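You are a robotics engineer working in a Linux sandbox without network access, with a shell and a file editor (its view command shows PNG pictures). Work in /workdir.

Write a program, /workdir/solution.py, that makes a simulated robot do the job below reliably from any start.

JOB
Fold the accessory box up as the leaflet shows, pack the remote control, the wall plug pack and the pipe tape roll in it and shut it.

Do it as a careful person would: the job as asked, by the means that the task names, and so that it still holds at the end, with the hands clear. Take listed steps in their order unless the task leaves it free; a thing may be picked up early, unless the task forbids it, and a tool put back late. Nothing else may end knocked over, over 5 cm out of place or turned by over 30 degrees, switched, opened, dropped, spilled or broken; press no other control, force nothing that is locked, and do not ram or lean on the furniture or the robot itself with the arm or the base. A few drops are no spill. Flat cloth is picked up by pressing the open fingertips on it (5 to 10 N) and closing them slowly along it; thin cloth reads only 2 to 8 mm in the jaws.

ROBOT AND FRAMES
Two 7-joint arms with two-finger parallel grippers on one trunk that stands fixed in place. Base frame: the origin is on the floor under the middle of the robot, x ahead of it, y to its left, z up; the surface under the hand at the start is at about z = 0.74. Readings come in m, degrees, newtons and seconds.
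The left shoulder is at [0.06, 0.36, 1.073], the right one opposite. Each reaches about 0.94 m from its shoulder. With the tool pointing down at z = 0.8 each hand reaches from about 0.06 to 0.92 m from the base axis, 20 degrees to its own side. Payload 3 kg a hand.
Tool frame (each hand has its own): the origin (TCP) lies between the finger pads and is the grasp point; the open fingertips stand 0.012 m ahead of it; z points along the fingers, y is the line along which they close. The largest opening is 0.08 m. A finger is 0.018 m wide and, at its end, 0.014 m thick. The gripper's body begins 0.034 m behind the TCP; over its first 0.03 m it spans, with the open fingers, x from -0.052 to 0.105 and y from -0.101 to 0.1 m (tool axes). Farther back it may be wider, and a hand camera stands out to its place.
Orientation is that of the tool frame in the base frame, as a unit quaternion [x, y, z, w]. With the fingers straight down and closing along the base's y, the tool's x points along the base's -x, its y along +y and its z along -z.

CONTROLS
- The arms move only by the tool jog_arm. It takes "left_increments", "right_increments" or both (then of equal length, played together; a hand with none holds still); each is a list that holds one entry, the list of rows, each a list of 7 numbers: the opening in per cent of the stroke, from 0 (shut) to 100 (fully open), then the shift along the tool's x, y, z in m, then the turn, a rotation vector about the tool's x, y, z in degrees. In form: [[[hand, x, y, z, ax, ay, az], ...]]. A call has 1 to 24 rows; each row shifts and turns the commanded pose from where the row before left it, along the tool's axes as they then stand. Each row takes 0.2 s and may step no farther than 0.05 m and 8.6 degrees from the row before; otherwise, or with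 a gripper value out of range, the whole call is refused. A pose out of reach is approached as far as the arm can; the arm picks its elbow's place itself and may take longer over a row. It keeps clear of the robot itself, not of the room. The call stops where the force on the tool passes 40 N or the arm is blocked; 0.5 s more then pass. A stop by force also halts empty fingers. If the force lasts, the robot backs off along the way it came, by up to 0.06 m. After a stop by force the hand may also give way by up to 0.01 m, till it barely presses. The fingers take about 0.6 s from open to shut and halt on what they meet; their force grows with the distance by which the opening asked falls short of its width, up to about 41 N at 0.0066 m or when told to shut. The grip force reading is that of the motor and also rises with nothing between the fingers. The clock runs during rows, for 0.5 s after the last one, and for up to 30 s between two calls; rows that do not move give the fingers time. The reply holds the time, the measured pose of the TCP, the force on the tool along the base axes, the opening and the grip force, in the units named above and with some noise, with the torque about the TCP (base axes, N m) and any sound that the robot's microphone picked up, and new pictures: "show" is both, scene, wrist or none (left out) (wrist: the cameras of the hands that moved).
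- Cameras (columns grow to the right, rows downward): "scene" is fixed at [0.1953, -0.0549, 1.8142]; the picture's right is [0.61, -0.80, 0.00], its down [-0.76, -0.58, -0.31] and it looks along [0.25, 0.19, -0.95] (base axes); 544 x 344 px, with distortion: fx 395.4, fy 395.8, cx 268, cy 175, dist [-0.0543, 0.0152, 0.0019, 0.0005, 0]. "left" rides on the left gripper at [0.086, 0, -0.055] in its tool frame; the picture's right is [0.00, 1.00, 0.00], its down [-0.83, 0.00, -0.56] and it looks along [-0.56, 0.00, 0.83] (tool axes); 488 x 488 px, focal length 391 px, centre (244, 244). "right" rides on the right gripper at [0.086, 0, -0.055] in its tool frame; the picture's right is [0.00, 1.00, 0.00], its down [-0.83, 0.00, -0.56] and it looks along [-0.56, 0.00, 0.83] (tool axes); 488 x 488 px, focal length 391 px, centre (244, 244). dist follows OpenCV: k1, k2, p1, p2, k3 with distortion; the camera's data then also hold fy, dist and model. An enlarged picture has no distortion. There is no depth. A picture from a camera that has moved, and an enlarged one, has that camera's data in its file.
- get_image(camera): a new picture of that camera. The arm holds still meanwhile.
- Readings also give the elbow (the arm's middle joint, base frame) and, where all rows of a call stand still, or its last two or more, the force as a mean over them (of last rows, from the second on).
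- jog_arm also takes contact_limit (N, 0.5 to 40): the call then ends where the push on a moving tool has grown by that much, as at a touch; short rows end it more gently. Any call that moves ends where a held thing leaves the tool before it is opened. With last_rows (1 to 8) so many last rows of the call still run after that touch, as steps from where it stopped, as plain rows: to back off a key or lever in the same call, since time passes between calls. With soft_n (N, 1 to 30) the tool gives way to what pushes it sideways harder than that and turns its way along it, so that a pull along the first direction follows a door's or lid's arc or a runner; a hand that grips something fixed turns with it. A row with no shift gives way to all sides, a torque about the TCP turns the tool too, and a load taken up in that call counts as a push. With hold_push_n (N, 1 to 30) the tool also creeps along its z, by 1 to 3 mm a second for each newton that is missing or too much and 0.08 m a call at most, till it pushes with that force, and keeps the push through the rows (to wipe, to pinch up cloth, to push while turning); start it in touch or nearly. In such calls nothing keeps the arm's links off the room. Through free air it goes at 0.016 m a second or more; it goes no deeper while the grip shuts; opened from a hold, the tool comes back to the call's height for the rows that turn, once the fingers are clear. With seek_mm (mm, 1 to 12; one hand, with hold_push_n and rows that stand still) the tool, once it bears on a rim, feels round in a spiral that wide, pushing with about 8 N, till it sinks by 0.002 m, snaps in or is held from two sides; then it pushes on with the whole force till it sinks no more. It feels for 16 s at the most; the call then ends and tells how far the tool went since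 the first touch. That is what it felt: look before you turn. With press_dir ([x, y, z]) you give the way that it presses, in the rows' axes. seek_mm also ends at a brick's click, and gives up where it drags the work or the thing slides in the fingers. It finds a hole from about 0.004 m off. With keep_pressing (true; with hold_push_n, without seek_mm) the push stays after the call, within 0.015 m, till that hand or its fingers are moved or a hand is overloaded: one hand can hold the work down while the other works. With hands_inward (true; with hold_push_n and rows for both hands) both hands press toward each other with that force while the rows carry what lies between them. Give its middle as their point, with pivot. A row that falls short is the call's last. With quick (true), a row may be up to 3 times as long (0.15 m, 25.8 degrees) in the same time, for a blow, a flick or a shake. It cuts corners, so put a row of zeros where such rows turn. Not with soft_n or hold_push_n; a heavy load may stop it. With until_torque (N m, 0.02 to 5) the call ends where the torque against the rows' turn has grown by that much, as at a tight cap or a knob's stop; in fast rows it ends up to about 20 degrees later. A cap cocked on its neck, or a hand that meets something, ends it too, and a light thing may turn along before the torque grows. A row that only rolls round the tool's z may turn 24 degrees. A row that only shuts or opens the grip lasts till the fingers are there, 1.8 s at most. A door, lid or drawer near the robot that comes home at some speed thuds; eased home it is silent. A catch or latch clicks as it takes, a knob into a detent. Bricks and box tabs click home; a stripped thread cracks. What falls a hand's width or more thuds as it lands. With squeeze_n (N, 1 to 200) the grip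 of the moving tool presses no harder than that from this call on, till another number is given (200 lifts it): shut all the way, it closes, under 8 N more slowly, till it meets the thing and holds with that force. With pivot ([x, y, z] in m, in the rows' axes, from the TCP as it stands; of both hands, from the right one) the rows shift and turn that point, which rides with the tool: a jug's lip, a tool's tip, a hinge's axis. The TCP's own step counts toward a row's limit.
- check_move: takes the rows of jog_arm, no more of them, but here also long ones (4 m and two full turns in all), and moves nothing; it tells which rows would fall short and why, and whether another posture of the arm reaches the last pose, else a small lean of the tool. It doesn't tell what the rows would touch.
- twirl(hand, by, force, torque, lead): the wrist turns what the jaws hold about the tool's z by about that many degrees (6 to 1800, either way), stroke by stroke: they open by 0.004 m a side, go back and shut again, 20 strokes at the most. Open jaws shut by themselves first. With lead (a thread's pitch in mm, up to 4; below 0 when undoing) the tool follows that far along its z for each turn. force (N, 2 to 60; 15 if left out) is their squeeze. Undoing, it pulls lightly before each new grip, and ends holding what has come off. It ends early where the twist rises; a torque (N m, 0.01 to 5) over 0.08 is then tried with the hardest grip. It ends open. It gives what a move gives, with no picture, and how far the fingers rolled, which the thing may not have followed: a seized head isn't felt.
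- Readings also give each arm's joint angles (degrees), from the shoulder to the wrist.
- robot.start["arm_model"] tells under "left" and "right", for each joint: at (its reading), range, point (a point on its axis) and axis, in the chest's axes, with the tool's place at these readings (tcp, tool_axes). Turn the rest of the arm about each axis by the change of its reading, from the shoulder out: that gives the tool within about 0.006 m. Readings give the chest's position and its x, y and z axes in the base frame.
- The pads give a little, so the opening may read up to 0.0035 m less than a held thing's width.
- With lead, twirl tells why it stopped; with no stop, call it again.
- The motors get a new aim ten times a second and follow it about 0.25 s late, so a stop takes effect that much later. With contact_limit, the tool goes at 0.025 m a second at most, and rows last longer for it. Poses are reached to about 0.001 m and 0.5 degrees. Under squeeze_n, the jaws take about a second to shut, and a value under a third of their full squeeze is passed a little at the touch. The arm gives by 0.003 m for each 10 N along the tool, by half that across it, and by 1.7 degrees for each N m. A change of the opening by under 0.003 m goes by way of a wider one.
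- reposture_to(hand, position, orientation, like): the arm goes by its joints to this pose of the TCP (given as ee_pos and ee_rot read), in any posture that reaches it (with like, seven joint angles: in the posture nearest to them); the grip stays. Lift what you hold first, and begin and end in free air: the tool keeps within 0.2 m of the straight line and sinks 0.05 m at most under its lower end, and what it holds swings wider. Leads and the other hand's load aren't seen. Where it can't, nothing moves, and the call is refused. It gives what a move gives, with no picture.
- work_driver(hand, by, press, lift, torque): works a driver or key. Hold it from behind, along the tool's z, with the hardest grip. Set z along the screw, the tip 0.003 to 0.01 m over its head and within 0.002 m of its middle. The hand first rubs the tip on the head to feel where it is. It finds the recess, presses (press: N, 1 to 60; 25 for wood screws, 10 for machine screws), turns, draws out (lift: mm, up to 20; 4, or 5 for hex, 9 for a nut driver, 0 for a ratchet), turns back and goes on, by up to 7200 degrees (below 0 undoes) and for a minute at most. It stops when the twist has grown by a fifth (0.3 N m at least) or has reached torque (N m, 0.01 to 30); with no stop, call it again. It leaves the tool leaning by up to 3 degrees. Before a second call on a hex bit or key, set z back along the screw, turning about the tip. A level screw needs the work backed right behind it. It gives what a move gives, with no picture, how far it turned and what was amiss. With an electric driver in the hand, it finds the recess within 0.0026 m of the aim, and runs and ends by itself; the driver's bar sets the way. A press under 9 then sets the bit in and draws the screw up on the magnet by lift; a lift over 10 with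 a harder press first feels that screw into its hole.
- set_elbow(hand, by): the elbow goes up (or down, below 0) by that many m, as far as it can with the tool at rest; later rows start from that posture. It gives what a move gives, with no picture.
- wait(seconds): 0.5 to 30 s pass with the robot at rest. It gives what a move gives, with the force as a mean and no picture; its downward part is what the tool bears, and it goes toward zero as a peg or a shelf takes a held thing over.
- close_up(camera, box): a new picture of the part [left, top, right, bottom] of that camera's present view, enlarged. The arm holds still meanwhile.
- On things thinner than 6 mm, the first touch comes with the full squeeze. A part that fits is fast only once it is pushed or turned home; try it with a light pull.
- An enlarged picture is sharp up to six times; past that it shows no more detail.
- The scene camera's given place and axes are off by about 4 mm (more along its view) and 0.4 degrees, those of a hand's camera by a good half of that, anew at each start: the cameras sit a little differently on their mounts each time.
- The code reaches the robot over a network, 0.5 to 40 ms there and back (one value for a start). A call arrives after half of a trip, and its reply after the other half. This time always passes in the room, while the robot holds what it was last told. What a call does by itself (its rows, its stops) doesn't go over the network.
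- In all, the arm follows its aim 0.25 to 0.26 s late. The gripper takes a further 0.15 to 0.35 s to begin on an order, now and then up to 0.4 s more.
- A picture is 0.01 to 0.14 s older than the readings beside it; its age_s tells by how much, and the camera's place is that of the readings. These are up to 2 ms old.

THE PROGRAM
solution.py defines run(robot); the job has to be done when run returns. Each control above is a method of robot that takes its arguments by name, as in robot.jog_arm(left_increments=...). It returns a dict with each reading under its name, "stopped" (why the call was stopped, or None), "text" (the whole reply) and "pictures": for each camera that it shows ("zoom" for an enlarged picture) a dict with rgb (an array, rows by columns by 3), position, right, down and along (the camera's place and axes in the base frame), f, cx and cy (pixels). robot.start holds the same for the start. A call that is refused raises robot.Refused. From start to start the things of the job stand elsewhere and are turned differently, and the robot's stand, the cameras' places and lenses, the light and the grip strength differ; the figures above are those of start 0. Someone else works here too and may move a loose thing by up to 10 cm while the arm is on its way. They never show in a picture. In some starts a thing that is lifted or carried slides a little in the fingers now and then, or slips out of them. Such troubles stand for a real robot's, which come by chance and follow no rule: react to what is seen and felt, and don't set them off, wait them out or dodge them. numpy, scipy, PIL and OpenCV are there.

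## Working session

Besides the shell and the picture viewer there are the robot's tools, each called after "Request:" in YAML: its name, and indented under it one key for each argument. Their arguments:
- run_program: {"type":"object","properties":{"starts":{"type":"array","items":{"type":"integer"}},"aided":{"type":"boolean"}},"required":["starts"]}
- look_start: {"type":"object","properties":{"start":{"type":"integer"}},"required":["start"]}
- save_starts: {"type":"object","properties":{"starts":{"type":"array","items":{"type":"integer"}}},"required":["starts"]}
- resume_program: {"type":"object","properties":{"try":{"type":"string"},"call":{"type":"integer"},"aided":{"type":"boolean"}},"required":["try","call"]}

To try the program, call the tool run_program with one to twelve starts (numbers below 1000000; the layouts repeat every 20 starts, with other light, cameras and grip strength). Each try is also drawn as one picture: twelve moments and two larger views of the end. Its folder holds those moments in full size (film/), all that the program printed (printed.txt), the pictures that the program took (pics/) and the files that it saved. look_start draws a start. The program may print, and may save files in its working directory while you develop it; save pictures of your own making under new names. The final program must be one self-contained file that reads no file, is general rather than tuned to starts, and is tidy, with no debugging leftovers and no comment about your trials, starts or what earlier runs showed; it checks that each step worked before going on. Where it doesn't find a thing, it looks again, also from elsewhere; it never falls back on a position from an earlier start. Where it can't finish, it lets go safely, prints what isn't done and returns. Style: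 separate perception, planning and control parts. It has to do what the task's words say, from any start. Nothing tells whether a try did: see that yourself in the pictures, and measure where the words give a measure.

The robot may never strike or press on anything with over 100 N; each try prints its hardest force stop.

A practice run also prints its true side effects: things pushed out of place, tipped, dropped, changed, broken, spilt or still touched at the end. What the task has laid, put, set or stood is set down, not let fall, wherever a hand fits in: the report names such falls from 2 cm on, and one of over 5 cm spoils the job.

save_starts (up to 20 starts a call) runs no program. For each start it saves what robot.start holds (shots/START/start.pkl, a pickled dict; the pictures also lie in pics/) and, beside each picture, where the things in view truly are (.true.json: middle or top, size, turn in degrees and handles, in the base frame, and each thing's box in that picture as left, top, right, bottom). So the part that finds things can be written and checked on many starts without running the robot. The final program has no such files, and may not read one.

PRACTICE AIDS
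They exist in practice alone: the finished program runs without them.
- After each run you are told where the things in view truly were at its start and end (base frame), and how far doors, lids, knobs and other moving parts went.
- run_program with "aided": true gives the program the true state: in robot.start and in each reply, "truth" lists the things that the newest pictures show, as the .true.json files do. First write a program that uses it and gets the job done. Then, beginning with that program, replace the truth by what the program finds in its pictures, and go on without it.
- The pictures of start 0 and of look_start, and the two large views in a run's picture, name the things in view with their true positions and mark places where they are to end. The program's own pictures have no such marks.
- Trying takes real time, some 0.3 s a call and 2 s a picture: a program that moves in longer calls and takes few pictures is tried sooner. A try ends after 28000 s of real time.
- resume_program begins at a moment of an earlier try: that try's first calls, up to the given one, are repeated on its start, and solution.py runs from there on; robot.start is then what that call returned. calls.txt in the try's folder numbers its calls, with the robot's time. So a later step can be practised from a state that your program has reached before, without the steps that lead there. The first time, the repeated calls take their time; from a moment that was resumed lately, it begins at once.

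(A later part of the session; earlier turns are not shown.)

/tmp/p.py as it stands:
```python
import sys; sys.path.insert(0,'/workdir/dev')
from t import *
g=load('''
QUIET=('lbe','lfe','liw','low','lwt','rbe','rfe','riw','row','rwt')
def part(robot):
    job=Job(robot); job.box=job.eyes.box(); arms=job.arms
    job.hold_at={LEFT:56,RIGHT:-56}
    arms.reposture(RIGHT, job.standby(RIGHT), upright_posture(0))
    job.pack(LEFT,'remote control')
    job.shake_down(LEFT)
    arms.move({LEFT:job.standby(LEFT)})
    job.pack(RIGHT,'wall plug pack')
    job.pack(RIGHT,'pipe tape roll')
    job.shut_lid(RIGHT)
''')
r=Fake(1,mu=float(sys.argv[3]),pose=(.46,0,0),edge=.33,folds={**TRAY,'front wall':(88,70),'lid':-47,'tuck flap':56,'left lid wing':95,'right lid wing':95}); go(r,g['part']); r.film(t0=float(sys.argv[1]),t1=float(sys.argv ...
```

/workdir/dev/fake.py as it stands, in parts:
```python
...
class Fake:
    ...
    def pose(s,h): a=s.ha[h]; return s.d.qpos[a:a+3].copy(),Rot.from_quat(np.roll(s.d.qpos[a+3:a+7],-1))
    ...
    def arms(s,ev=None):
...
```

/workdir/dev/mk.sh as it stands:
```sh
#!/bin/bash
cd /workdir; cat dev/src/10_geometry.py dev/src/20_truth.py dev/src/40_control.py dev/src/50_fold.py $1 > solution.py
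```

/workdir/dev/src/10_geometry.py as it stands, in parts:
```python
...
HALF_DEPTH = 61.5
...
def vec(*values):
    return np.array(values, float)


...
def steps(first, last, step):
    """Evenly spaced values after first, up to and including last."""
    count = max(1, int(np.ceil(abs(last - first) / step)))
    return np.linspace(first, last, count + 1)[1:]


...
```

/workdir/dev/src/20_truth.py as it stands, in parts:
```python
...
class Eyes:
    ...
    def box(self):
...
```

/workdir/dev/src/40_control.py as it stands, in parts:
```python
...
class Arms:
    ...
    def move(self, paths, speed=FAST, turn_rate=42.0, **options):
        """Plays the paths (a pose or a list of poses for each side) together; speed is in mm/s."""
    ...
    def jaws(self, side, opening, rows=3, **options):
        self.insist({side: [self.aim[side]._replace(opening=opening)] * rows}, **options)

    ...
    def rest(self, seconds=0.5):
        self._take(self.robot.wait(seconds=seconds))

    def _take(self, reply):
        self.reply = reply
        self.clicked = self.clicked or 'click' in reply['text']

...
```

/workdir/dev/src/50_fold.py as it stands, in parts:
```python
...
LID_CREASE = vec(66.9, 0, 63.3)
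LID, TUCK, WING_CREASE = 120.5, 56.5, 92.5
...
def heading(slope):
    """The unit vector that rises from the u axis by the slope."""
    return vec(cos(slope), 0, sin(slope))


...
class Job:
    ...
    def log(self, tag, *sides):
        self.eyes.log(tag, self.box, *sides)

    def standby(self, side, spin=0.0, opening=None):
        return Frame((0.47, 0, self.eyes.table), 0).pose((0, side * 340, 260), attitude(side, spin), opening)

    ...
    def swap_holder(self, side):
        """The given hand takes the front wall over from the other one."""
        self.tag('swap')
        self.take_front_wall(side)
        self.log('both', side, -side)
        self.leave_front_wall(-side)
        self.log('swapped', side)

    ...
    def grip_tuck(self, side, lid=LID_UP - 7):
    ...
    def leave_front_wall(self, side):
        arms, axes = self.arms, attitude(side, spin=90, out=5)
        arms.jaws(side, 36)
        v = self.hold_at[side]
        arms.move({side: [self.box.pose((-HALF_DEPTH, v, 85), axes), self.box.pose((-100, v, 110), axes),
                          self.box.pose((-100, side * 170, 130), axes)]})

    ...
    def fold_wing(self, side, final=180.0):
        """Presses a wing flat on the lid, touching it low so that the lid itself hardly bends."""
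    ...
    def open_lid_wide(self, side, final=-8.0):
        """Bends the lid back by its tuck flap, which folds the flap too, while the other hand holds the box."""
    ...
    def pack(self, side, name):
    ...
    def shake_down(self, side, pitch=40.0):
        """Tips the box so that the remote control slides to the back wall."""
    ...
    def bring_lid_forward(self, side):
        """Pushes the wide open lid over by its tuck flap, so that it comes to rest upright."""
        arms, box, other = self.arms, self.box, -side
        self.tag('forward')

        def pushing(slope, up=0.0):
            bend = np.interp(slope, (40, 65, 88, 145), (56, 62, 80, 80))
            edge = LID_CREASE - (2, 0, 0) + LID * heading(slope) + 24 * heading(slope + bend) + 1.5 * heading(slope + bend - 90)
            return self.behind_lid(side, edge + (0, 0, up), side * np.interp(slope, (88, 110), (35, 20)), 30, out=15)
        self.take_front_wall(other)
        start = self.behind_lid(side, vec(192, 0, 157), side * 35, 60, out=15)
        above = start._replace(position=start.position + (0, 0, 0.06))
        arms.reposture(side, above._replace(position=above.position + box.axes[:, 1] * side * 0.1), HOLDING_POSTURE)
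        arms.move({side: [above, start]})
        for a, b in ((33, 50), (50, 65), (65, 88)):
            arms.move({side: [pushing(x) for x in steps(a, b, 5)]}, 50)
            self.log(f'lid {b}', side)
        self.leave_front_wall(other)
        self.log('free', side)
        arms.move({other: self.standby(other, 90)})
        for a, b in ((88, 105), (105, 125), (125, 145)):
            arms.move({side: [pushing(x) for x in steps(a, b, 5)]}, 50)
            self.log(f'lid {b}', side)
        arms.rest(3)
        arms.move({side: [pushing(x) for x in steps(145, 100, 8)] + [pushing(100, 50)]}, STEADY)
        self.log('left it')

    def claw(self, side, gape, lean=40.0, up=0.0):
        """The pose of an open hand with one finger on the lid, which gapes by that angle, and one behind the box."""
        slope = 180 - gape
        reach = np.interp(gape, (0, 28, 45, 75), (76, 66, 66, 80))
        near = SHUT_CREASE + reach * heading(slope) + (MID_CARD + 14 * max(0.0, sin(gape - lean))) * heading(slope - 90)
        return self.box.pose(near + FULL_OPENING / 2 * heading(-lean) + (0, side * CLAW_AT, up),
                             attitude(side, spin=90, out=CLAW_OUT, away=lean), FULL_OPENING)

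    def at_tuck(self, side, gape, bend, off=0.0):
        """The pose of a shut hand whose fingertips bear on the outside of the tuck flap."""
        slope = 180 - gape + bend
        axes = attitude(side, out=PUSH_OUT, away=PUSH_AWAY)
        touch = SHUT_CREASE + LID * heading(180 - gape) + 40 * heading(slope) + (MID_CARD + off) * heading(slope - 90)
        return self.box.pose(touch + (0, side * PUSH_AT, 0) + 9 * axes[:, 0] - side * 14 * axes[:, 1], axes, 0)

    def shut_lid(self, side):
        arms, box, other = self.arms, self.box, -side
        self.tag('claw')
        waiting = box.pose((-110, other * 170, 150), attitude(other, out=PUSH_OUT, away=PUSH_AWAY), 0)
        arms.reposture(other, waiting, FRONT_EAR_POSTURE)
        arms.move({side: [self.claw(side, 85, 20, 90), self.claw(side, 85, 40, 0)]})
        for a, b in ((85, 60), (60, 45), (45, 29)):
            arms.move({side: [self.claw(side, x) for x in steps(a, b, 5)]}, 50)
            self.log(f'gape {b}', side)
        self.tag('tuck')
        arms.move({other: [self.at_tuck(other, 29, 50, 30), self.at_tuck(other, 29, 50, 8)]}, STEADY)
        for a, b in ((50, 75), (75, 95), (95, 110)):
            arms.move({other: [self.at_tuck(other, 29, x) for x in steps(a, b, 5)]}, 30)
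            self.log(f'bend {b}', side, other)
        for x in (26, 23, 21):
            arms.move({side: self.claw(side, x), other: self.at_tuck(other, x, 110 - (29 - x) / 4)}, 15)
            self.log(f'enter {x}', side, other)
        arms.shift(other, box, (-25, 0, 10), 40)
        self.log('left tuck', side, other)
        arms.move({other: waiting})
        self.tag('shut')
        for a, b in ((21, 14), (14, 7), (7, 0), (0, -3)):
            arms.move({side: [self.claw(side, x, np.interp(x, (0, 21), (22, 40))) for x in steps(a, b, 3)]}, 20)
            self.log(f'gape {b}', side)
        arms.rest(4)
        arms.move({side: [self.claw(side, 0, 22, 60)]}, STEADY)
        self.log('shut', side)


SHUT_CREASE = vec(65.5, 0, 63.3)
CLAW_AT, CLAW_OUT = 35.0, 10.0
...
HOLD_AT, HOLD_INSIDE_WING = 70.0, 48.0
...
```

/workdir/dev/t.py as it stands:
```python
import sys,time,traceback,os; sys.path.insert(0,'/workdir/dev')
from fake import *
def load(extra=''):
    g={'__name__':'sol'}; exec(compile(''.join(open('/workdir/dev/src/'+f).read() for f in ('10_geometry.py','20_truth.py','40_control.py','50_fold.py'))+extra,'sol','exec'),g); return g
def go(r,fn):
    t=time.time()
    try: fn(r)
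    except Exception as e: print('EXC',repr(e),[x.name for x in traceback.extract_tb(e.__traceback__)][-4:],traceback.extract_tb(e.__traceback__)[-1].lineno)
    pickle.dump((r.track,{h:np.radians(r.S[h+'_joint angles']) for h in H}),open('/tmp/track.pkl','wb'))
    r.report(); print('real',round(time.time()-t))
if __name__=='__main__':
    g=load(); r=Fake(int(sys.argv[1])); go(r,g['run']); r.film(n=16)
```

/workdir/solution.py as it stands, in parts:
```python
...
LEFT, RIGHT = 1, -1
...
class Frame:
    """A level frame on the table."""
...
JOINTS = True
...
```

```bash
cd /workdir/dev; python - <<'E'
p='src/50_fold.py'; s=open(p).read()
s=s.replace("SHUT_CREASE = vec(65.5, 0, 63.3)","SHUT_CREASE = vec(61.5, 0, 63.5)").replace("(76, 66, 66, 80)","(76, 67, 66, 80)")
s=s.replace("waiting = box.pose((-110, other * 170, 150)","waiting = box.pose((-85, other * 180, 120)")
s=s.replace("bend = np.interp(slope, (40, 65, 88, 145), (56, 62, 80, 80))","bend = np.interp(slope, (40, 65, 88, 145), (56, 62, 73, 75))")
s=s.replace("edge = LID_CREASE - (2, 0, 0) + LID * heading(slope) + 24 * heading(slope + bend) + 1.5 * heading(slope + bend - 90)",
"""crease = LID_CREASE - (np.interp(slope, (40, 65), (0, 5.4)), 0, 0)
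            edge = crease + LID * heading(slope) + 24 * heading(slope + bend) + 3 * heading(slope + bend - 90)
            edge[0] -= np.interp(slope + bend, (175, 190), (0, 14))""")
s=s.replace("side * np.interp(slope, (88, 110), (35, 20)), 30, out=15)","side * 35, 50, out=15)")
s=s.replace("for a, b in ((33, 50), (50, 65), (65, 88)):","for a, b in ((33, 50), (50, 65), (65, 80)):").replace("((88, 105), (105, 125), (125, 145))","((80, 105), (105, 125), (125, 142))").replace("steps(145, 100, 8)","steps(142, 100, 8)")
s=s.replace("""[self.box.pose((-HALF_DEPTH, v, 85), axes), self.box.pose((-100, v, 110), axes),
                          self.box.pose((-100, side * 170, 130), axes)]""","""[self.box.pose((-HALF_DEPTH, v, 73), axes), self.box.pose((-100, v, 85), axes),
                          self.box.pose((-100, side * 170, 130), axes)]""")
open(p,'w').write(s)
E
sed -i 's/job.hold_at={LEFT:56,RIGHT:-56}/job.hold_at={LEFT:48,RIGHT:-48}/; s/    job.shut_lid(RIGHT)/    job.bring_lid_forward(RIGHT); job.box=job.eyes.box(); job.shut_lid(RIGHT)/' /tmp/p.py
python /tmp/p.py 60 200 .45 | sed 's/ rc.*y[-0-9]* |/ |/' | cut -c1-210
```

```text
   7.6 picked box [-2, 0, 1] y0.0 bw=83 fw=83 llw=95 l=-48 rlw=95 tf=56 | l [212.0, 346.0, 9.0] F[-1, 0, 0] o43.8 q-1,40,2,111,-3,29,-98
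  15.2 down box [-2, 0, 1] y0.0 bw=83 fw=83 llw=95 l=-48 rlw=95 tf=56 | l [-0.0, 0.0, 28.6] F[0, 0, -1] o43.8 q39,28,2,131,-23,15,-28
  19.2 packed box [-2, 0, 1] y0.0 bw=83 fw=83 llw=95 l=-48 rlw=95 tf=56 | l [-30.0, 200.0, 130.0] F[0, 0, 0] o49.0 q23,-4,0,160,-11,17,-57
  26.1 tipped box [14, 1, 41] y0.0 t40 bw=83 fw=90 llw=95 l=-48 rlw=95 tf=56 | l [-14.4, 48.0, 102.0] F[1, 0, 0] o2.3 q-4,37,38,111,2,72,-56
  31.2 level box [0, 1, 1] y-0.0 bw=83 fw=83 llw=95 l=-48 rlw=95 tf=56 | l [-100.0, 170.0, 130.0] F[0, 0, 0] o36.0 q-8,-14,45,164,33,26,-83
  40.0 picked box [0, 1, 1] y-0.0 bw=83 fw=83 llw=95 l=-48 rlw=95 tf=56 | r [269.0, -217.0, 11.0] F[0, 0, 0] o69.7 q8,49,4,93,-6,39,104
  47.5 down box [0, 1, 1] y-0.0 bw=83 fw=83 llw=95 l=-48 rlw=95 tf=56 | r [-20.0, -28.0, 23.8] F[0, 0, 0] o69.7 q14,29,23,133,-30,22,63
  51.3 packed box [0, 1, 1] y-0.0 bw=83 fw=83 llw=95 l=-48 rlw=95 tf=56 | r [-30.0, -200.0, 130.0] F[0, 0, 0] o75.0 q-11,-4,35,156,4,27,20
  55.9 picked box [0, 1, 1] y-0.0 bw=83 fw=83 llw=95 l=-48 rlw=95 tf=56 | r [-52.0, -331.0, 15.0] F[0, 0, 0] o49.6 q4,16,0,162,-2,2,6
  62.4 down box [0, 1, 1] y-0.0 bw=83 fw=83 llw=95 l=-48 rlw=95 tf=56 | r [-20.0, 39.0, 27.9] F[0, 0, 0] o49.6 q34,31,11,125,-14,25,56
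  66.6 packed box [0, 1, 1] y-0.0 bw=83 fw=83 llw=95 l=-48 rlw=95 tf=56 | r [-30.0, -200.0, 130.0] F[0, 0, 0] o55.0 q14,-3,10,156,1,27,23
  77.8 lid 50 box [0, 2, 1] y-0.1 bw=90 fw=90 llw=95 l=-42 rlw=95 tf=56 | r [112.6, -35.0, 179.3] F[0, 0, 0] o50.0 q7,19,24,120,10,35,-68
  79.5 lid 65 box [0, 2, 1] y-0.1 bw=92 fw=90 llw=95 l=-28 rlw=95 tf=63 | r [75.9, -35.0, 194.0] F[1, 0, 1] o50.1 q6,12,26,127,13,35,-69
  81.2 lid 80 box [0, 2, 1] y-0.1 bw=92 fw=90 llw=95 l=-13 rlw=95 tf=70 | r [39.0, -35.0, 197.8] F[1, 0, 2] o50.1 q7,7,28,133,17,33,-69
  83.8 free box [0, 2, 1] y-0.1 bw=92 fw=83 llw=95 l=-13 rlw=95 tf=70 | r [38.9, -35.0, 197.8] F[1, 0, 2] o50.1 q7,7,28,133,17,33,-69
  88.0 lid 105 box [0, 2, 1] y-0.1 bw=92 fw=83 llw=95 l=13 rlw=95 tf=74 | r [-21.6, -35.0, 184.1] F[1, 0, 2] o50.1 q9,1,31,143,24,29,-71
  90.1 lid 125 box [0, 2, 1] y-0.1 bw=92 fw=83 llw=95 l=36 rlw=95 tf=68 | r [-70.1, -35.0, 157.8] F[0, 0, 2] o50.0 q11,-1,33,150,30,23,-72
  91.4 lid 142 box [0, 2, 1] y-0.1 bw=92 fw=83 llw=95 l=54 rlw=95 tf=68 | r [-93.6, -35.0, 126.3] F[0, 0, 2] o50.0 q13,3,35,153,33,16,-73
  98.1 left it box [0, 2, 1] y-0.1 bw=83 fw=83 llw=95 l=19 rlw=95 tf=61 rc[35, 2, 12]y-179 wpp[-20, -28, 14]y90 ptr[-20, 39, 15]y105
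 103.5 gape 60 box [0, 0, 1] y-0.0 bw=92 fw=83 llw=95 l=28 rlw=95 tf=60 | r [61.3, -35.0, 104.5] F[0, 0, 1] o80.0 q5,41,25,97,12,76,-63
 104.6 gape 45 box [0, 0, 1] y-0.0 bw=92 fw=83 llw=95 l=43 rlw=95 tf=60 | r [47.7, -35.0, 87.2] F[1, 0, 2] o80.0 q6,41,25,100,12,73,-64
 105.9 gape 29 box [-1, 0, 1] y-0.2 bw=92 fw=83 llw=95 l=59 rlw=95 tf=60 | r [35.1, -35.1, 72.6] F[2, 0, 2] o80.0 q6,41,25,103,12,70,-64
 110.9 bend 75 box [-1, 0, 1] y-0.2 bw=92 fw=83 llw=95 l=59 rlw=95 tf=76 | r [34.7, -35.1, 72.1] F[1, 0, 1] o80.0 q6,41,25,103,12,70,-64 | l [-83.0, 1.5, 97.0] F[-2, 0, 1] o-0.0 q49,12,5,150,39,3,14
 112.2 bend 95 box [4, -1, 1] y-1.5 bw=92 fw=83 llw=95 l=61 rlw=95 tf=88 | r [34.9, -35.1, 71.9] F[1, 0, 1] o80.0 q6,41,25,103,12,70,-64 | l [-72.2, 1.7, 88.9] F[-3, 0, 1] o-0.0 q46,14,6,148,40,2,11
 113.3 bend 110 box [5, -1, 1] y-2.1 bw=92 fw=83 llw=95 l=61 rlw=95 tf=100 | r [35.7, -35.2, 72.0] F[3, 0, 1] o80.1 q6,41,25,103,12,70,-64 | l [-62.9, 1.9, 85.4] F[-4, 1, 1] o-0.0 q45,15,6,146,40,2,10
 114.4 enter 26 box [5, -1, 1] y-2.2 bw=92 fw=83 llw=95 l=63 rlw=95 tf=100 | r [34.8, -35.3, 70.0] F[6, -1, 3] o80.1 q6,41,25,103,12,69,-64 | l [-64.1, 1.9, 80.0] F[-4, 1, 2] o-0.0 q44,16,8,146,41,2,9
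 115.5 enter 23 box [3, -1, 1] y-2.8 bw=92 fw=83 llw=95 l=66 rlw=95 tf=102 | r [32.7, -35.5, 67.3] F[7, -1, 3] o80.2 q6,41,25,104,12,69,-64 | l [-65.3, 2.2, 73.9] F[-4, 2, 2] o-0.0 q43,17,10,146,43,0,8
 116.4 enter 21 box [2, -1, 1] y-3.3 bw=92 fw=83 llw=95 l=68 rlw=95 tf=103 | r [31.2, -35.6, 65.4] F[7, -1, 3] o80.2 q6,42,25,104,12,68,-65 | l [-65.9, 2.3, 69.9] F[-4, 2, 2] o-0.0 q42,18,11,146,43,-0,7
 117.7 left tuck box [-1, -1, 1] y-3.8 bw=92 fw=83 llw=95 l=66 rlw=95 tf=98 | r [28.9, -35.2, 65.1] F[2, 0, 2] o80.1 q6,42,25,104,12,68,-65 | l [-89.0, 1.5, 79.2] F[0, 0, 0] o-0.0 q44,15,11,149,44,-1,10
 120.3 gape 14 box [-2, -1, 1] y-4.2 bw=92 fw=83 llw=95 l=72 rlw=95 tf=98 | r [26.8, -35.1, 61.9] F[3, 0, 4] o80.0 q6,38,25,110,12,61,-65
 121.4 gape 7 box [-3, -1, 1] y-4.5 bw=92 fw=83 llw=95 l=80 rlw=95 tf=96 | r [24.8, -35.1, 56.9] F[2, 0, 4] o80.0 q7,35,25,115,11,53,-65
 122.5 gape 0 box [-3, -1, 1] y-4.5 bw=92 fw=83 llw=95 l=88 rlw=95 tf=91 | r [23.2, -35.0, 51.5] F[1, 0, 3] o80.0 q8,33,24,119,10,44,-65
 123.2 gape -3 box [-3, -1, 1] y-4.6 bw=92 fw=83 llw=95 l=91 rlw=95 tf=89 | r [23.1, -35.0, 48.8] F[1, 0, 6] o80.1 q8,34,24,119,10,44,-65
 128.5 shut box [-3, -1, 1] y-4.6 bw=91 fw=83 llw=95 l=91 rlw=95 tf=89 | r [22.6, -35.0, 110.0] F[0, 0, 0] o80.0 q6,25,26,120,12,51,-65
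               gap 0.269 bulge bulge lim 25 r4 low 0.327 ll7 side 0.48  
pack remote control gap 0.191 l6b hand lim 13 l4 low 0.095 ll7 side 0.48  left body/front wall 2@15; left body/lid 3@15
shake          gap 0.219 bulge hand lim 9 l4 low 0.115 ll7 side 0.48  
pack wall plug pack gap 0.19 bulge l7 lim 15 r7 low 0.097 rl7 side 0.48  right body/right wall top 4@48; right body/right outer wall 5@48; right body/right inner wall 5@48; right body/right front ear 6@48
pack pipe tape roll gap 0.142 bulge l7 lim 9 r4 low 0.101 rl7 side 0.48  right body/left wall top 8@63; right body/left inner wall 9@63; right body/left outer wall 9@63; right body/left front ear 11@63
forward        gap 0.036 l6b hand lim 9 l4 low 0.115 ll7 side 0.48  right body/tuck flap 8@77; left body/front wall 11@71; left body/left lid wing 11@82
claw           gap 0.114 bulge bulge lim 6 l4 low 0.125 rl7 side 0.48  
tuck           gap 0.035 hand hand lim 7 l4 low 0.118 rl7 side 0.48  left body/tuck flap 0@116; left body/lid 2@116; left body/left lid wing 9@116
shut           gap 0.123 hand bulge lim 8 l4 low 0.119 rl7 side 0.48  
calls 73 time 128 hardest 8
real 47
```

```bash
cd /workdir; awk '{print substr($0,1,110)}' runs/037_start1/calls.txt | sed -n 140,160p
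```

```text
140 298.3 s reposture_to
141 299.4 s jog_arm
142 302.3 s jog_arm
143 303.6 s jog_arm
144 305.0 s jog_arm
145 306.5 s jog_arm
146 307.9 s jog_arm
147 309.1 s jog_arm
148 310.6 s wait
149 313.1 s jog_arm
150 314.7 s jog_arm
151 315.5 s jog_arm
152 318.4 s reposture_to
153 320.1 s jog_arm
154 322.3 s jog_arm
155 323.8 s jog_arm
156 325.8 s jog_arm
157 327.7 s reposture_to
158 329.3 s jog_arm
159 332.1 s jog_arm
160 333.4 s jog_arm
```

```bash
cd /workdir/dev; sed -i 's/LID \* heading(180 - gape) + 40 \* heading(slope)/LID * heading(180 - gape) + 38 * heading(slope)/' src/50_fold.py
cat > x.py <<'E'


def run(robot):
    global QUIET, JOINTS
    job = Job(robot); arms = job.arms
    box = job.box = Frame((0.46, 0, 0.74), 0)
    arms.aim[RIGHT] = arms.aim[RIGHT]._replace(opening=0)
    job.hold_at[LEFT] = HOLD_INSIDE_WING
    QUIET = ('lbe', 'lfe', 'low', 'rbe', 'rfe', 'row', 'liw', 'riw', 'lwt', 'rwt')
    def look(side):
        arms.jaws(side, arms.aim[side].opening, rows=1, show='both'); job.log('look')
    job.swap_holder(LEFT)
    job.fold_wing(RIGHT)
    job.grip_tuck(RIGHT)
    job.open_lid_wide(RIGHT)
    job.leave_front_wall(LEFT)
    arms.move({LEFT: job.standby(LEFT), RIGHT: job.standby(RIGHT)}, show='both')
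    job.log('open')
    job.box = job.eyes.box()
    job.pack(LEFT, 'remote control')
    look(LEFT)
    job.shake_down(LEFT)
    arms.move({LEFT: job.standby(LEFT, 90)}, show='scene')
    job.log('shaken')
    job.pack(RIGHT, 'wall plug pack')
    job.pack(RIGHT, 'pipe tape roll')
    look(RIGHT)
    job.bring_lid_forward(RIGHT)
    look(RIGHT)
    job.box = job.eyes.box()
    job.shut_lid(RIGHT)
    print(arms.clicked)
    arms.move({LEFT: job.standby(LEFT), RIGHT: job.standby(RIGHT)}, show='both')
    arms.rest(10)
    job.log('end')
E
sed -i "s/        self.clicked = self.clicked or 'click' in reply\['text'\]/&\n        if 'heard' in reply['text']: print('   HEARD', reply['text'].split('heard')[1][:60].split('\\\\n')[0])/" src/40_control.py; grep -n HEARD src/40_control.py; ./mk.sh dev/x.py; python -c "import ast;ast.parse(open('/workdir/solution.py').read())"
```

```text
121:        if 'heard' in reply['text']: print('   HEARD', reply['text'].split('heard')[1][:60].split('\n')[0])
```

Request:
resume_program:
  try: "037_start1"
  call: 151
  aided: true

```text
start 1: the program ran to its end; ended at 528 s after 105 calls; force stops 0; side effects: none; picture: runs/038_start1/film.png
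truly, at the start (base frame, m): accessory box middle [0.458, -0.015, 0.741], turned -87.0 degrees; remote control middle [0.672, 0.346, 0.749], turned 169.0 degrees; accessory box inside top [0.462, -0.015, 0.743], turned -87.0 degrees; wall plug pack middle [0.729, -0.217, 0.751], turned 1.0 degrees; pipe tape roll middle [0.408, -0.331, 0.752], turned 105.0 degrees; accessory box left lid wing middle [0.638, 0.108, 0.741], turned to 0.0 degrees (shut 90.0, open 0.0); accessory box left back ear middle [0.544, 0.116, 0.741], turned to 0.0 degrees (shut 90.0, open 0.0); accessory box left inner wall middle [0.449, 0.189, 0.741], turned to 0.0 degrees (shut 90.0, open 0.0); accessory box left wall top middle [0.451, 0.155, 0.741], turned to 0.0 degrees (shut 90.0, open 0.0); accessory box left outer wall middle [0.452, 0.12, 0.741], turned to 0.0 degrees (shut 90.0, open 0.0); accessory box right inner wall middle [0.467, -0.219, 0.741], turned to 0.0 degrees (shut 90.0, open 0.0); accessory box lid middle [0.643, -0.007, 0.741], turned to -0.0 degrees (shut 90.0, open 0.0); accessory box right wall top middle [0.466, -0.185, 0.741], turned to 0.0 degrees (shut 90.0, open 0.0); accessory box back wall middle [0.551, -0.011, 0.741], turned to -0.0 degrees (shut 90.0, open 0.0); accessory box tuck flap middle [0.73, -0.003, 0.741], turned to -0.0 degrees (shut 90.0, open 0.0); accessory box right outer wall middle [0.464, -0.15, 0.741], turned to 0.0 degrees (shut 90.0, open 0.0)
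truly, at the end (base frame, m): remote control middle [0.693, 0.438, 0.749], turned 169.0 degrees; accessory box right wall top middle [0.453, -0.107, 0.805], turned to 79.1 degrees (shut 90.0, open 0.0); accessory box left wall top middle [0.471, 0.093, 0.805], turned to 81.2 degrees (shut 90.0, open 0.0); accessory box right inner wall middle [0.453, -0.103, 0.775], turned to 100.1 degrees (shut 90.0, open 0.0); accessory box tuck flap middle [0.398, -0.002, 0.874], turned to 38.3 degrees (shut 90.0, open 0.0); accessory box lid middle [0.474, -0.008, 0.84], turned to 53.0 degrees (shut 90.0, open 0.0); accessory box front wall middle [0.397, -0.001, 0.773], turned to 83.6 degrees (shut 90.0, open 0.0)
truly, parts that move: accessory box left lid wing turns from 90 (shut) to 0 (open) degrees: 0 at the start, 0 to 172 on the way, 94.4 at the end; accessory box left back ear turns from 90 (shut) to 0 (open) degrees: 0 at the start, 0 to 89.6 on the way, 89.6 at the end; accessory box left inner wall turns from 90 (shut) to 0 (open) degrees: 0 at the start, 0 to 108.5 on the way, 98.1 at the end; accessory box left wall top turns from 90 (shut) to 0 (open) degrees: 0 at the start, 0 to 94.3 on the way, 81.2 at the end; accessory box left outer wall turns from 90 (shut) to 0 (open) degrees: 0 at the start, 0 to 89.9 on the way, 89.6 at the end; accessory box right inner wall turns from 90 (shut) to 0 (open) degrees: 0 at the start, 0 to 100.1 on the way, 100.1 at the end; accessory box lid turns from 90 (shut) to 0 (open) degrees: -0 at the start, -88.1 to 87.4 on the way, 53 at the end; accessory box right wall top turns from 90 (shut) to 0 (open) degrees: 0 at the start, 0 to 79.3 on the way, 79.1 at the end
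.6, -35.5, 72.3] F[0, 0, 1] o80.0 q7,43,23,98,10,74,-67 | l [-80.7, 1.4, 98.2] F[-1, 1, 1] o0.0 q46,13,6,148,26,2,27
 497.0 bend 95 box [1, -1, 1] y-2.9 bw=88 fw=89 llw=94 l=66 rlw=96 tf=85 wpp[-22, -32, 14]y91 ptr[-21, 40, 15]y109 | r [33.7, -35.7, 72.4] F[2, -1, 0] o80.0 q7,43,23,98,10,74,-67 | l [-70.6, 1.9, 90.0] F[-3, 0, 2] o0.0 q43,15,7,146,27,2,25
 498.1 bend 110 box [2, -2, 1] y-3.4 bw=88 fw=89 llw=94 l=65 rlw=96 tf=97 wpp[-21, -32, 14]y90 ptr[-19, 40, 15]y109 | r [34.1, -35.8, 72.7] F[3, 0, 1] o80.0 q7,43,23,98,10,74,-66 | l [-62.3, 2.2, 86.9] F[-3, 1, 2] o0.0 q42,16,7,145,27,2,24
 499.2 enter 26 box [2, -2, 1] y-3.4 bw=88 fw=88 llw=94 l=65 rlw=96 tf=97 wpp[-21, -32, 14]y90 ptr[-19, 40, 15]y109 | r [34.0, -35.8, 72.4] F[6, 0, 5] o80.0 q7,43,23,98,10,73,-67 | l [-63.2, 2.1, 84.1] F[-6, 1, 8] o0.0 q42,17,8,145,28,1,24
 500.4 enter 23 box [2, -2, 1] y-3.4 bw=88 fw=88 llw=94 l=65 rlw=96 tf=97 wpp[-21, -32, 14]y90 ptr[-19, 40, 15]y109 | r [33.8, -35.7, 72.2] F[9, 0, 11] o80.0 q7,43,23,98,10,73,-67 | l [-64.8, 2.4, 78.8] F[-8, -1, 9] o0.0 q41,18,9,145,28,0,23
 501.4 enter 21 box [2, -2, 1] y-3.4 bw=88 fw=88 llw=94 l=65 rlw=96 tf=98 wpp[-21, -32, 14]y90 ptr[-19, 40, 15]y109 | r [33.7, -35.7, 72.1] F[9, -1, 16] o80.0 q7,43,23,98,10,73,-67 | l [-66.2, 1.5, 74.6] F[-10, 1, 10] o0.0 q41,18,9,145,28,0,23
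 502.7 left tuck box [-3, -2, 1] y-5.2 bw=88 fw=84 llw=94 l=71 rlw=96 tf=68 wpp[-27, -31, 14]y89 ptr[-24, 41, 15]y107 | r [27.3, -35.2, 64.9] F[1, 0, 1] o80.0 q7,43,23,99,10,72,-67 | l [-89.1, 1.2, 80.7] F[-1, 1, 1] o0.0 q44,16,9,148,29,-1,26
 505.4 gape 14 box [-5, -3, 1] y-6.3 bw=89 fw=84 llw=94 l=77 rlw=96 tf=56 wpp[-29, -31, 14]y87 ptr[-24, 41, 15]y106 | r [25.3, -35.3, 60.6] F[-1, 0, 2] o80.0 q7,40,24,105,10,64,-68
 506.5 gape 7 box [-6, -4, 1] y-6.3 bw=89 fw=84 llw=94 l=83 rlw=96 tf=52 wpp[-30, -33, 14]y87 ptr[-25, 41, 15]y106 | r [23.4, -35.9, 56.3] F[1, 1, 2] o80.0 q8,37,23,111,9,56,-68
 507.7 gape 0 box [-6, -4, 1] y-6.3 bw=90 fw=84 llw=94 l=86 rlw=96 tf=32 wpp[-30, -33, 14]y87 ptr[-25, 41, 15]y106 | r [23.5, -35.7, 55.5] F[-1, 0, 13] o80.0 q8,34,23,115,8,49,-68
 508.4 gape -3 box [-6, -4, 1] y-6.3 bw=90 fw=84 llw=94 l=87 rlw=96 tf=24 wpp[-30, -33, 14]y87 ptr[-25, 41, 15]y106 | r [23.4, -35.5, 54.2] F[-1, -1, 18] o80.0 q8,35,23,115,8,49,-68
 514.3 shut box [-11, -3, 1] y-8.6 bw=91 fw=84 llw=94 l=53 rlw=96 tf=38 wpp[-37, -32, 14]y85 ptr[-28, 42, 15]y104 | r [21.9, -35.8, 109.5] F[0, 1, 0] o80.0 q7,27,25,117,10,54,-67
False
 527.8 end fw=84 l=53 tf=38
```

```bash
cd /workdir; cut -c1-250 runs/038_start1/printed.txt | sed -n 8,45p; ls runs/038_start1/pics
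```

```text
 339.1 wing 180.0 box [4, 1, 17] y2.4 t14 bw=84 fw=87 llw=94 l=-12 rlw=172 | r [100.8, -97.7, 114.3] F[-3, -2, 3] o79.2 q24,19,3,128,-8,27,40 | l [-52.6, 48.2, 54.8] F[0, 1, 4] o2.8 q5,23,32,137,-7,31,-47
 344.9 left it box [1, 0, 4] y0.0 t2 bw=84 fw=87 llw=94 rlw=96 | l [-61.0, 48.2, 30.1] F[0, 0, 0] o2.8 q19,23,19,143,-22,15,-32
 352.1 on tuck box [1, 0, 4] y0.0 t2 bw=84 fw=87 llw=94 rlw=96 tf=-2 | r [95.7, -45.4, 204.0] F[-1, 0, 0] o2.6 q5,18,24,115,15,53,-70 | l [-60.9, 48.4, 30.2] F[-1, 0, 2] o2.8 q19,23,19,143,-22,15,-32
 353.4 lid 55 box [1, -1, 4] y0.6 t3 bw=84 fw=87 llw=94 l=-22 rlw=96 tf=21 | r [139.5, -44.8, 188.0] F[-2, 1, 6] o2.6 q6,24,22,109,11,50,-70 | l [-60.8, 47.9, 30.3] F[1, 0, 4] o2.8 q19,23,18,143,-22,15,-32
 356.0 lid 25 box [0, -1, 4] y0.0 t2 bw=84 fw=87 llw=94 l=-53 rlw=96 tf=58 | r [178.8, -45.6, 142.1] F[3, 0, 5] o2.4 q8,31,20,106,7,41,-70 | l [-61.4, 48.6, 29.8] F[0, 0, 2] o2.8 q20,23,18,143,-22,15,-32
 357.7 lid -8.0 box [-1, 0, 4] y0.0 t2 bw=84 fw=88 llw=94 l=-88 rlw=96 tf=99 | r [187.1, -46.1, 73.1] F[6, -2, 1] o2.6 q10,38,18,108,4,27,-71 | l [-62.6, 48.9, 29.2] F[-6, 2, 0] o2.6 q20,23,18,144,-22,15,-32
 363.5 eased box [0, 0, 4] y0.0 t2 bw=84 fw=88 llw=94 l=-46 rlw=96 tf=56 | r [164.6, -45.9, 157.1] F[2, -1, 3] o2.6 q8,26,20,113,7,34,-70 | l [-61.8, 48.7, 29.3] F[-4, 0, -1] o2.6 q20,23,18,144,-22,15,-32
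 366.8 left it box [0, -1, 4] y0.0 t2 bw=84 fw=88 llw=94 l=-46 rlw=96 tf=55 | l [-61.1, 48.0, 29.7] F[0, 0, 0] o2.6 q19,23,18,143,-22,15,-32
 373.1 open box [0, -1, 1] y0.0 bw=84 fw=88 llw=94 l=-46 rlw=96 tf=55
 380.9 picked box [0, 0, 1] y0.0 bw=84 llw=94 l=-46 rlw=96 tf=55 | l [211.7, 347.3, 8.6] F[0, 0, 0] o0.2 q-2,40,3,111,-4,29,-97
 388.5 down box [0, 0, 1] y0.0 bw=84 fw=88 llw=94 l=-46 rlw=96 tf=55 | l [0.1, 0.5, 28.4] F[0, 0, 0] o0.2 q38,29,3,131,-25,16,-26
 393.2 packed box [0, 0, 1] y0.0 bw=84 fw=88 llw=94 l=-46 rlw=96 tf=55 | l [-30.7, 199.2, 130.0] F[0, 0, -1] o49.0 q20,-4,3,161,-10,17,-57
 394.0 look box [0, 0, 1] y0.0 bw=84 fw=88 llw=94 l=-46 rlw=96 tf=55
 401.8 tipped box [14, 1, 41] y0.0 t41 bw=84 fw=88 | l [-15.2, 47.9, 103.1] F[0, 0, 2] o2.5 q-2,35,35,111,4,72,-57
 407.6 level box [1, 0, 1] y0.0 bw=84 fw=89 llw=94 l=-46 | l [-99.5, 169.5, 131.5] F[0, 1, 0] o35.8 q-1,-13,37,165,30,25,-81
 409.4 shaken box [1, 0, 1] y0.0 llw=94 rlw=96 tf=55
 416.9 picked box [1, 0, 1] y0.0 bw=84 llw=94 l=-46 rlw=96 tf=55 | r [269.5, -216.2, 11.0] F[0, 0, 0] o69.2 q10,49,3,92,-3,39,103
 424.5 down box [1, 0, 1] y0.0 bw=84 fw=89 l=-46 wpp[-20, -28, 24]y89 | r [-20.0, -28.3, 24.5] F[0, 0, 0] o69.2 q16,29,21,134,-29,22,62
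 428.8 packed box [1, 0, 1] y0.0 bw=84 fw=89 llw=94 l=-46 rlw=96 tf=55 wpp[-20, -29, 14]y89 | r [-30.0, -200.0, 128.9] F[-1, 0, 0] o75.2 q-5,-3,29,156,4,27,21
 434.7 picked box [1, 0, 1] y0.0 fw=89 llw=94 rlw=96 wpp[-20, -29, 14]y89 | r [-52.2, -328.6, 15.6] F[0, 0, 0] o49.4 q4,16,-0,162,-5,2,9
 441.4 down box [1, 0, 1] y0.0 bw=84 fw=89 l=-46 wpp[-20, -29, 14]y89 ptr[-21, 39, 25]y108 | r [-20.8, 39.2, 28.3] F[0, 1, 0] o49.0 q33,31,12,126,-15,25,57
 446.3 packed box [1, 0, 1] y0.0 bw=84 fw=89 llw=94 l=-46 rlw=96 tf=55 wpp[-20, -29, 14]y89 ptr[-21, 39, 15]y108 | r [-29.6, -200.0, 130.9] F[0, 1, -1] o55.0 q14,-3,10,156,1,27,22
 447.0 look box [1, 0, 1] y0.0 bw=84 fw=89 llw=94 l=-46 rlw=96 tf=55 wpp[-20, -29, 14]y89 ptr[-21, 39, 15]y108
 459.2 lid 50 box [1, 0, 2] y0.0 bw=84 fw=89 llw=94 l=-32 rlw=96 tf=57 wpp[-20, -29, 14]y89 ptr[-21, 39, 16]y108 | r [112.4, -35.4, 180.2] F[2, 0, 2] o50.0 q6,18,24,121,10,35,-69
 461.0 lid 65 box [1, 0, 2] y-0.6 bw=84 fw=89 llw=94 l=-16 rlw=96 tf=61 wpp[-20, -29, 14]y89 ptr[-21, 39, 16]y108 | r [75.6, -36.4, 194.1] F[1, 0, 0] o49.9 q6,12,26,127,13,35,-69
 462.7 lid 80 box [1, 0, 2] y-0.6 bw=84 fw=89 llw=94 rlw=96 tf=62 wpp[-20, -29, 14]y89 ptr[-21, 39, 16]y108 | r [38.6, -35.6, 196.9] F[0, 0, 3] o49.9 q6,7,28,133,17,33,-70
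 466.0 free box [1, 0, 1] y-0.6 bw=84 llw=94 rlw=96 tf=62 wpp[-20, -29, 14]y89 ptr[-21, 39, 15]y108 | r [38.8, -35.7, 196.5] F[1, 0, 2] o49.9 q6,7,28,133,17,33,-70
 470.3 lid 105 box [1, 0, 1] y-0.6 bw=84 fw=89 llw=94 l=27 rlw=96 tf=60 wpp[-21, -29, 14]y89 ptr[-21, 39, 15]y108 | r [-22.4, -36.1, 183.2] F[0, -1, 0] o50.0 q8,1,31,143,24,29,-71
 472.4 lid 125 box [0, -1, 1] y-0.6 fw=89 llw=94 l=43 rlw=96 tf=60 wpp[-21, -30, 14]y89 ptr[-22, 38, 15]y108 | r [-70.9, -35.6, 157.8] F[0, -1, 0] o50.0 q11,-1,33,150,30,23,-73
 473.8 lid 142 box [0, -1, 1] y-0.6 fw=89 llw=94 l=58 rlw=96 tf=62 wpp[-21, -30, 14]y89 ptr[-22, 38, 15]y108 | r [-94.5, -35.1, 126.4] F[0, -1, 1] o50.3 q13,2,35,153,34,16,-74
 481.1 left it box [13, -2, 1] y3.4 fw=89 llw=94 l=20 rlw=96 tf=56 wpp[-7, -34, 14]y93 ptr[-12, 36, 15]y112
 481.8 look box [13, -2, 1] y3.4 bw=87 fw=89 llw=94 l=20 rlw=96 tf=56 wpp[-7, -34, 14]y93 ptr[-12, 36, 15]y112
 488.0 gape 60 box [-2, 0, 1] y-0.6 bw=87 llw=94 l=36 rlw=96 tf=56 wpp[-24, -31, 14]y92 ptr[-24, 39, 15]y111 | r [60.9, -36.3, 104.3] F[1, 0, 0] o80.0 q7,44,23,91,10,80,-66
 489.2 gape 45 box [-2, 0, 1] y-0.6 bw=87 fw=89 llw=94 l=50 rlw=96 tf=56 wpp[-24, -31, 14]y92 ptr[-24, 39, 15]y111 | r [46.4, -35.3, 87.6] F[-1, 0, 1] o80.0 q7,44,23,95,10,77,-66
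 490.5 gape 29 box [-2, -1, 1] y-1.1 bw=88 fw=89 llw=94 l=64 rlw=96 tf=56 wpp[-24, -31, 14]y92 ptr[-25, 40, 15]y111 | r [33.9, -35.4, 73.1] F[-1, 0, 3] o80.0 q7,43,23,98,10,74,-66
 495.6 bend 75 box [-1, -1, 1] y-1.7 bw=88 fw=89 llw=94 l=65 rlw=96 tf=68 wpp[-23, -32, 14]y92 ptr[-23, 39, 15]y110 | r [33.6, -35.5, 72.3] F[0, 0, 1] o80.0 q7,43,23,98,10,74,-67 | l [-80.7, 1.4, 98.2] F[-1, 1, 1] o0.0 q46,13,6,148,26,2,27
 497.0 bend 95 box [1, -1, 1] y-2.9 bw=88 fw=89 llw=94 l=66 rlw=96 tf=85 wpp[-22, -32, 14]y91 ptr[-21, 40, 15]y109 | r [33.7, -35.7, 72.4] F[2, -1, 0] o80.0 q7,43,23,98,10,74,-67 | l [-70.6, 1.9, 90.0] F[-3, 0, 2] o0.0 q43,15,7,146,27,2,25
 498.1 bend 110 box [2, -2, 1] y-3.4 bw=88 fw=89 llw=94 l=65 rlw=96 tf=97 wpp[-21, -32, 14]y90 ptr[-19, 40, 15]y109 | r [34.1, -35.8, 72.7] F[3, 0, 1] o80.0 q7,43,23,98,10,74,-66 | l [-62.3, 2.2, 86.9] F[-3, 1, 2] o0.0 q42,16,7,145,27,2,24
192_left.json
192_left.png
192_scene.json
192_scene.png
224_left.json
224_left.png
224_right.json
224_right.png
224_scene.json
224_scene.png
235_left.json
235_left.png
235_scene.json
235_scene.png
243_scene.json
243_scene.png
263_right.json
263_right.png
263_scene.json
263_scene.png
281_right.json
281_right.png
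281_scene.json
281_scene.png
303_left.json
303_left.png
303_right.json
303_right.png
303_scene.json
303_scene.png
```

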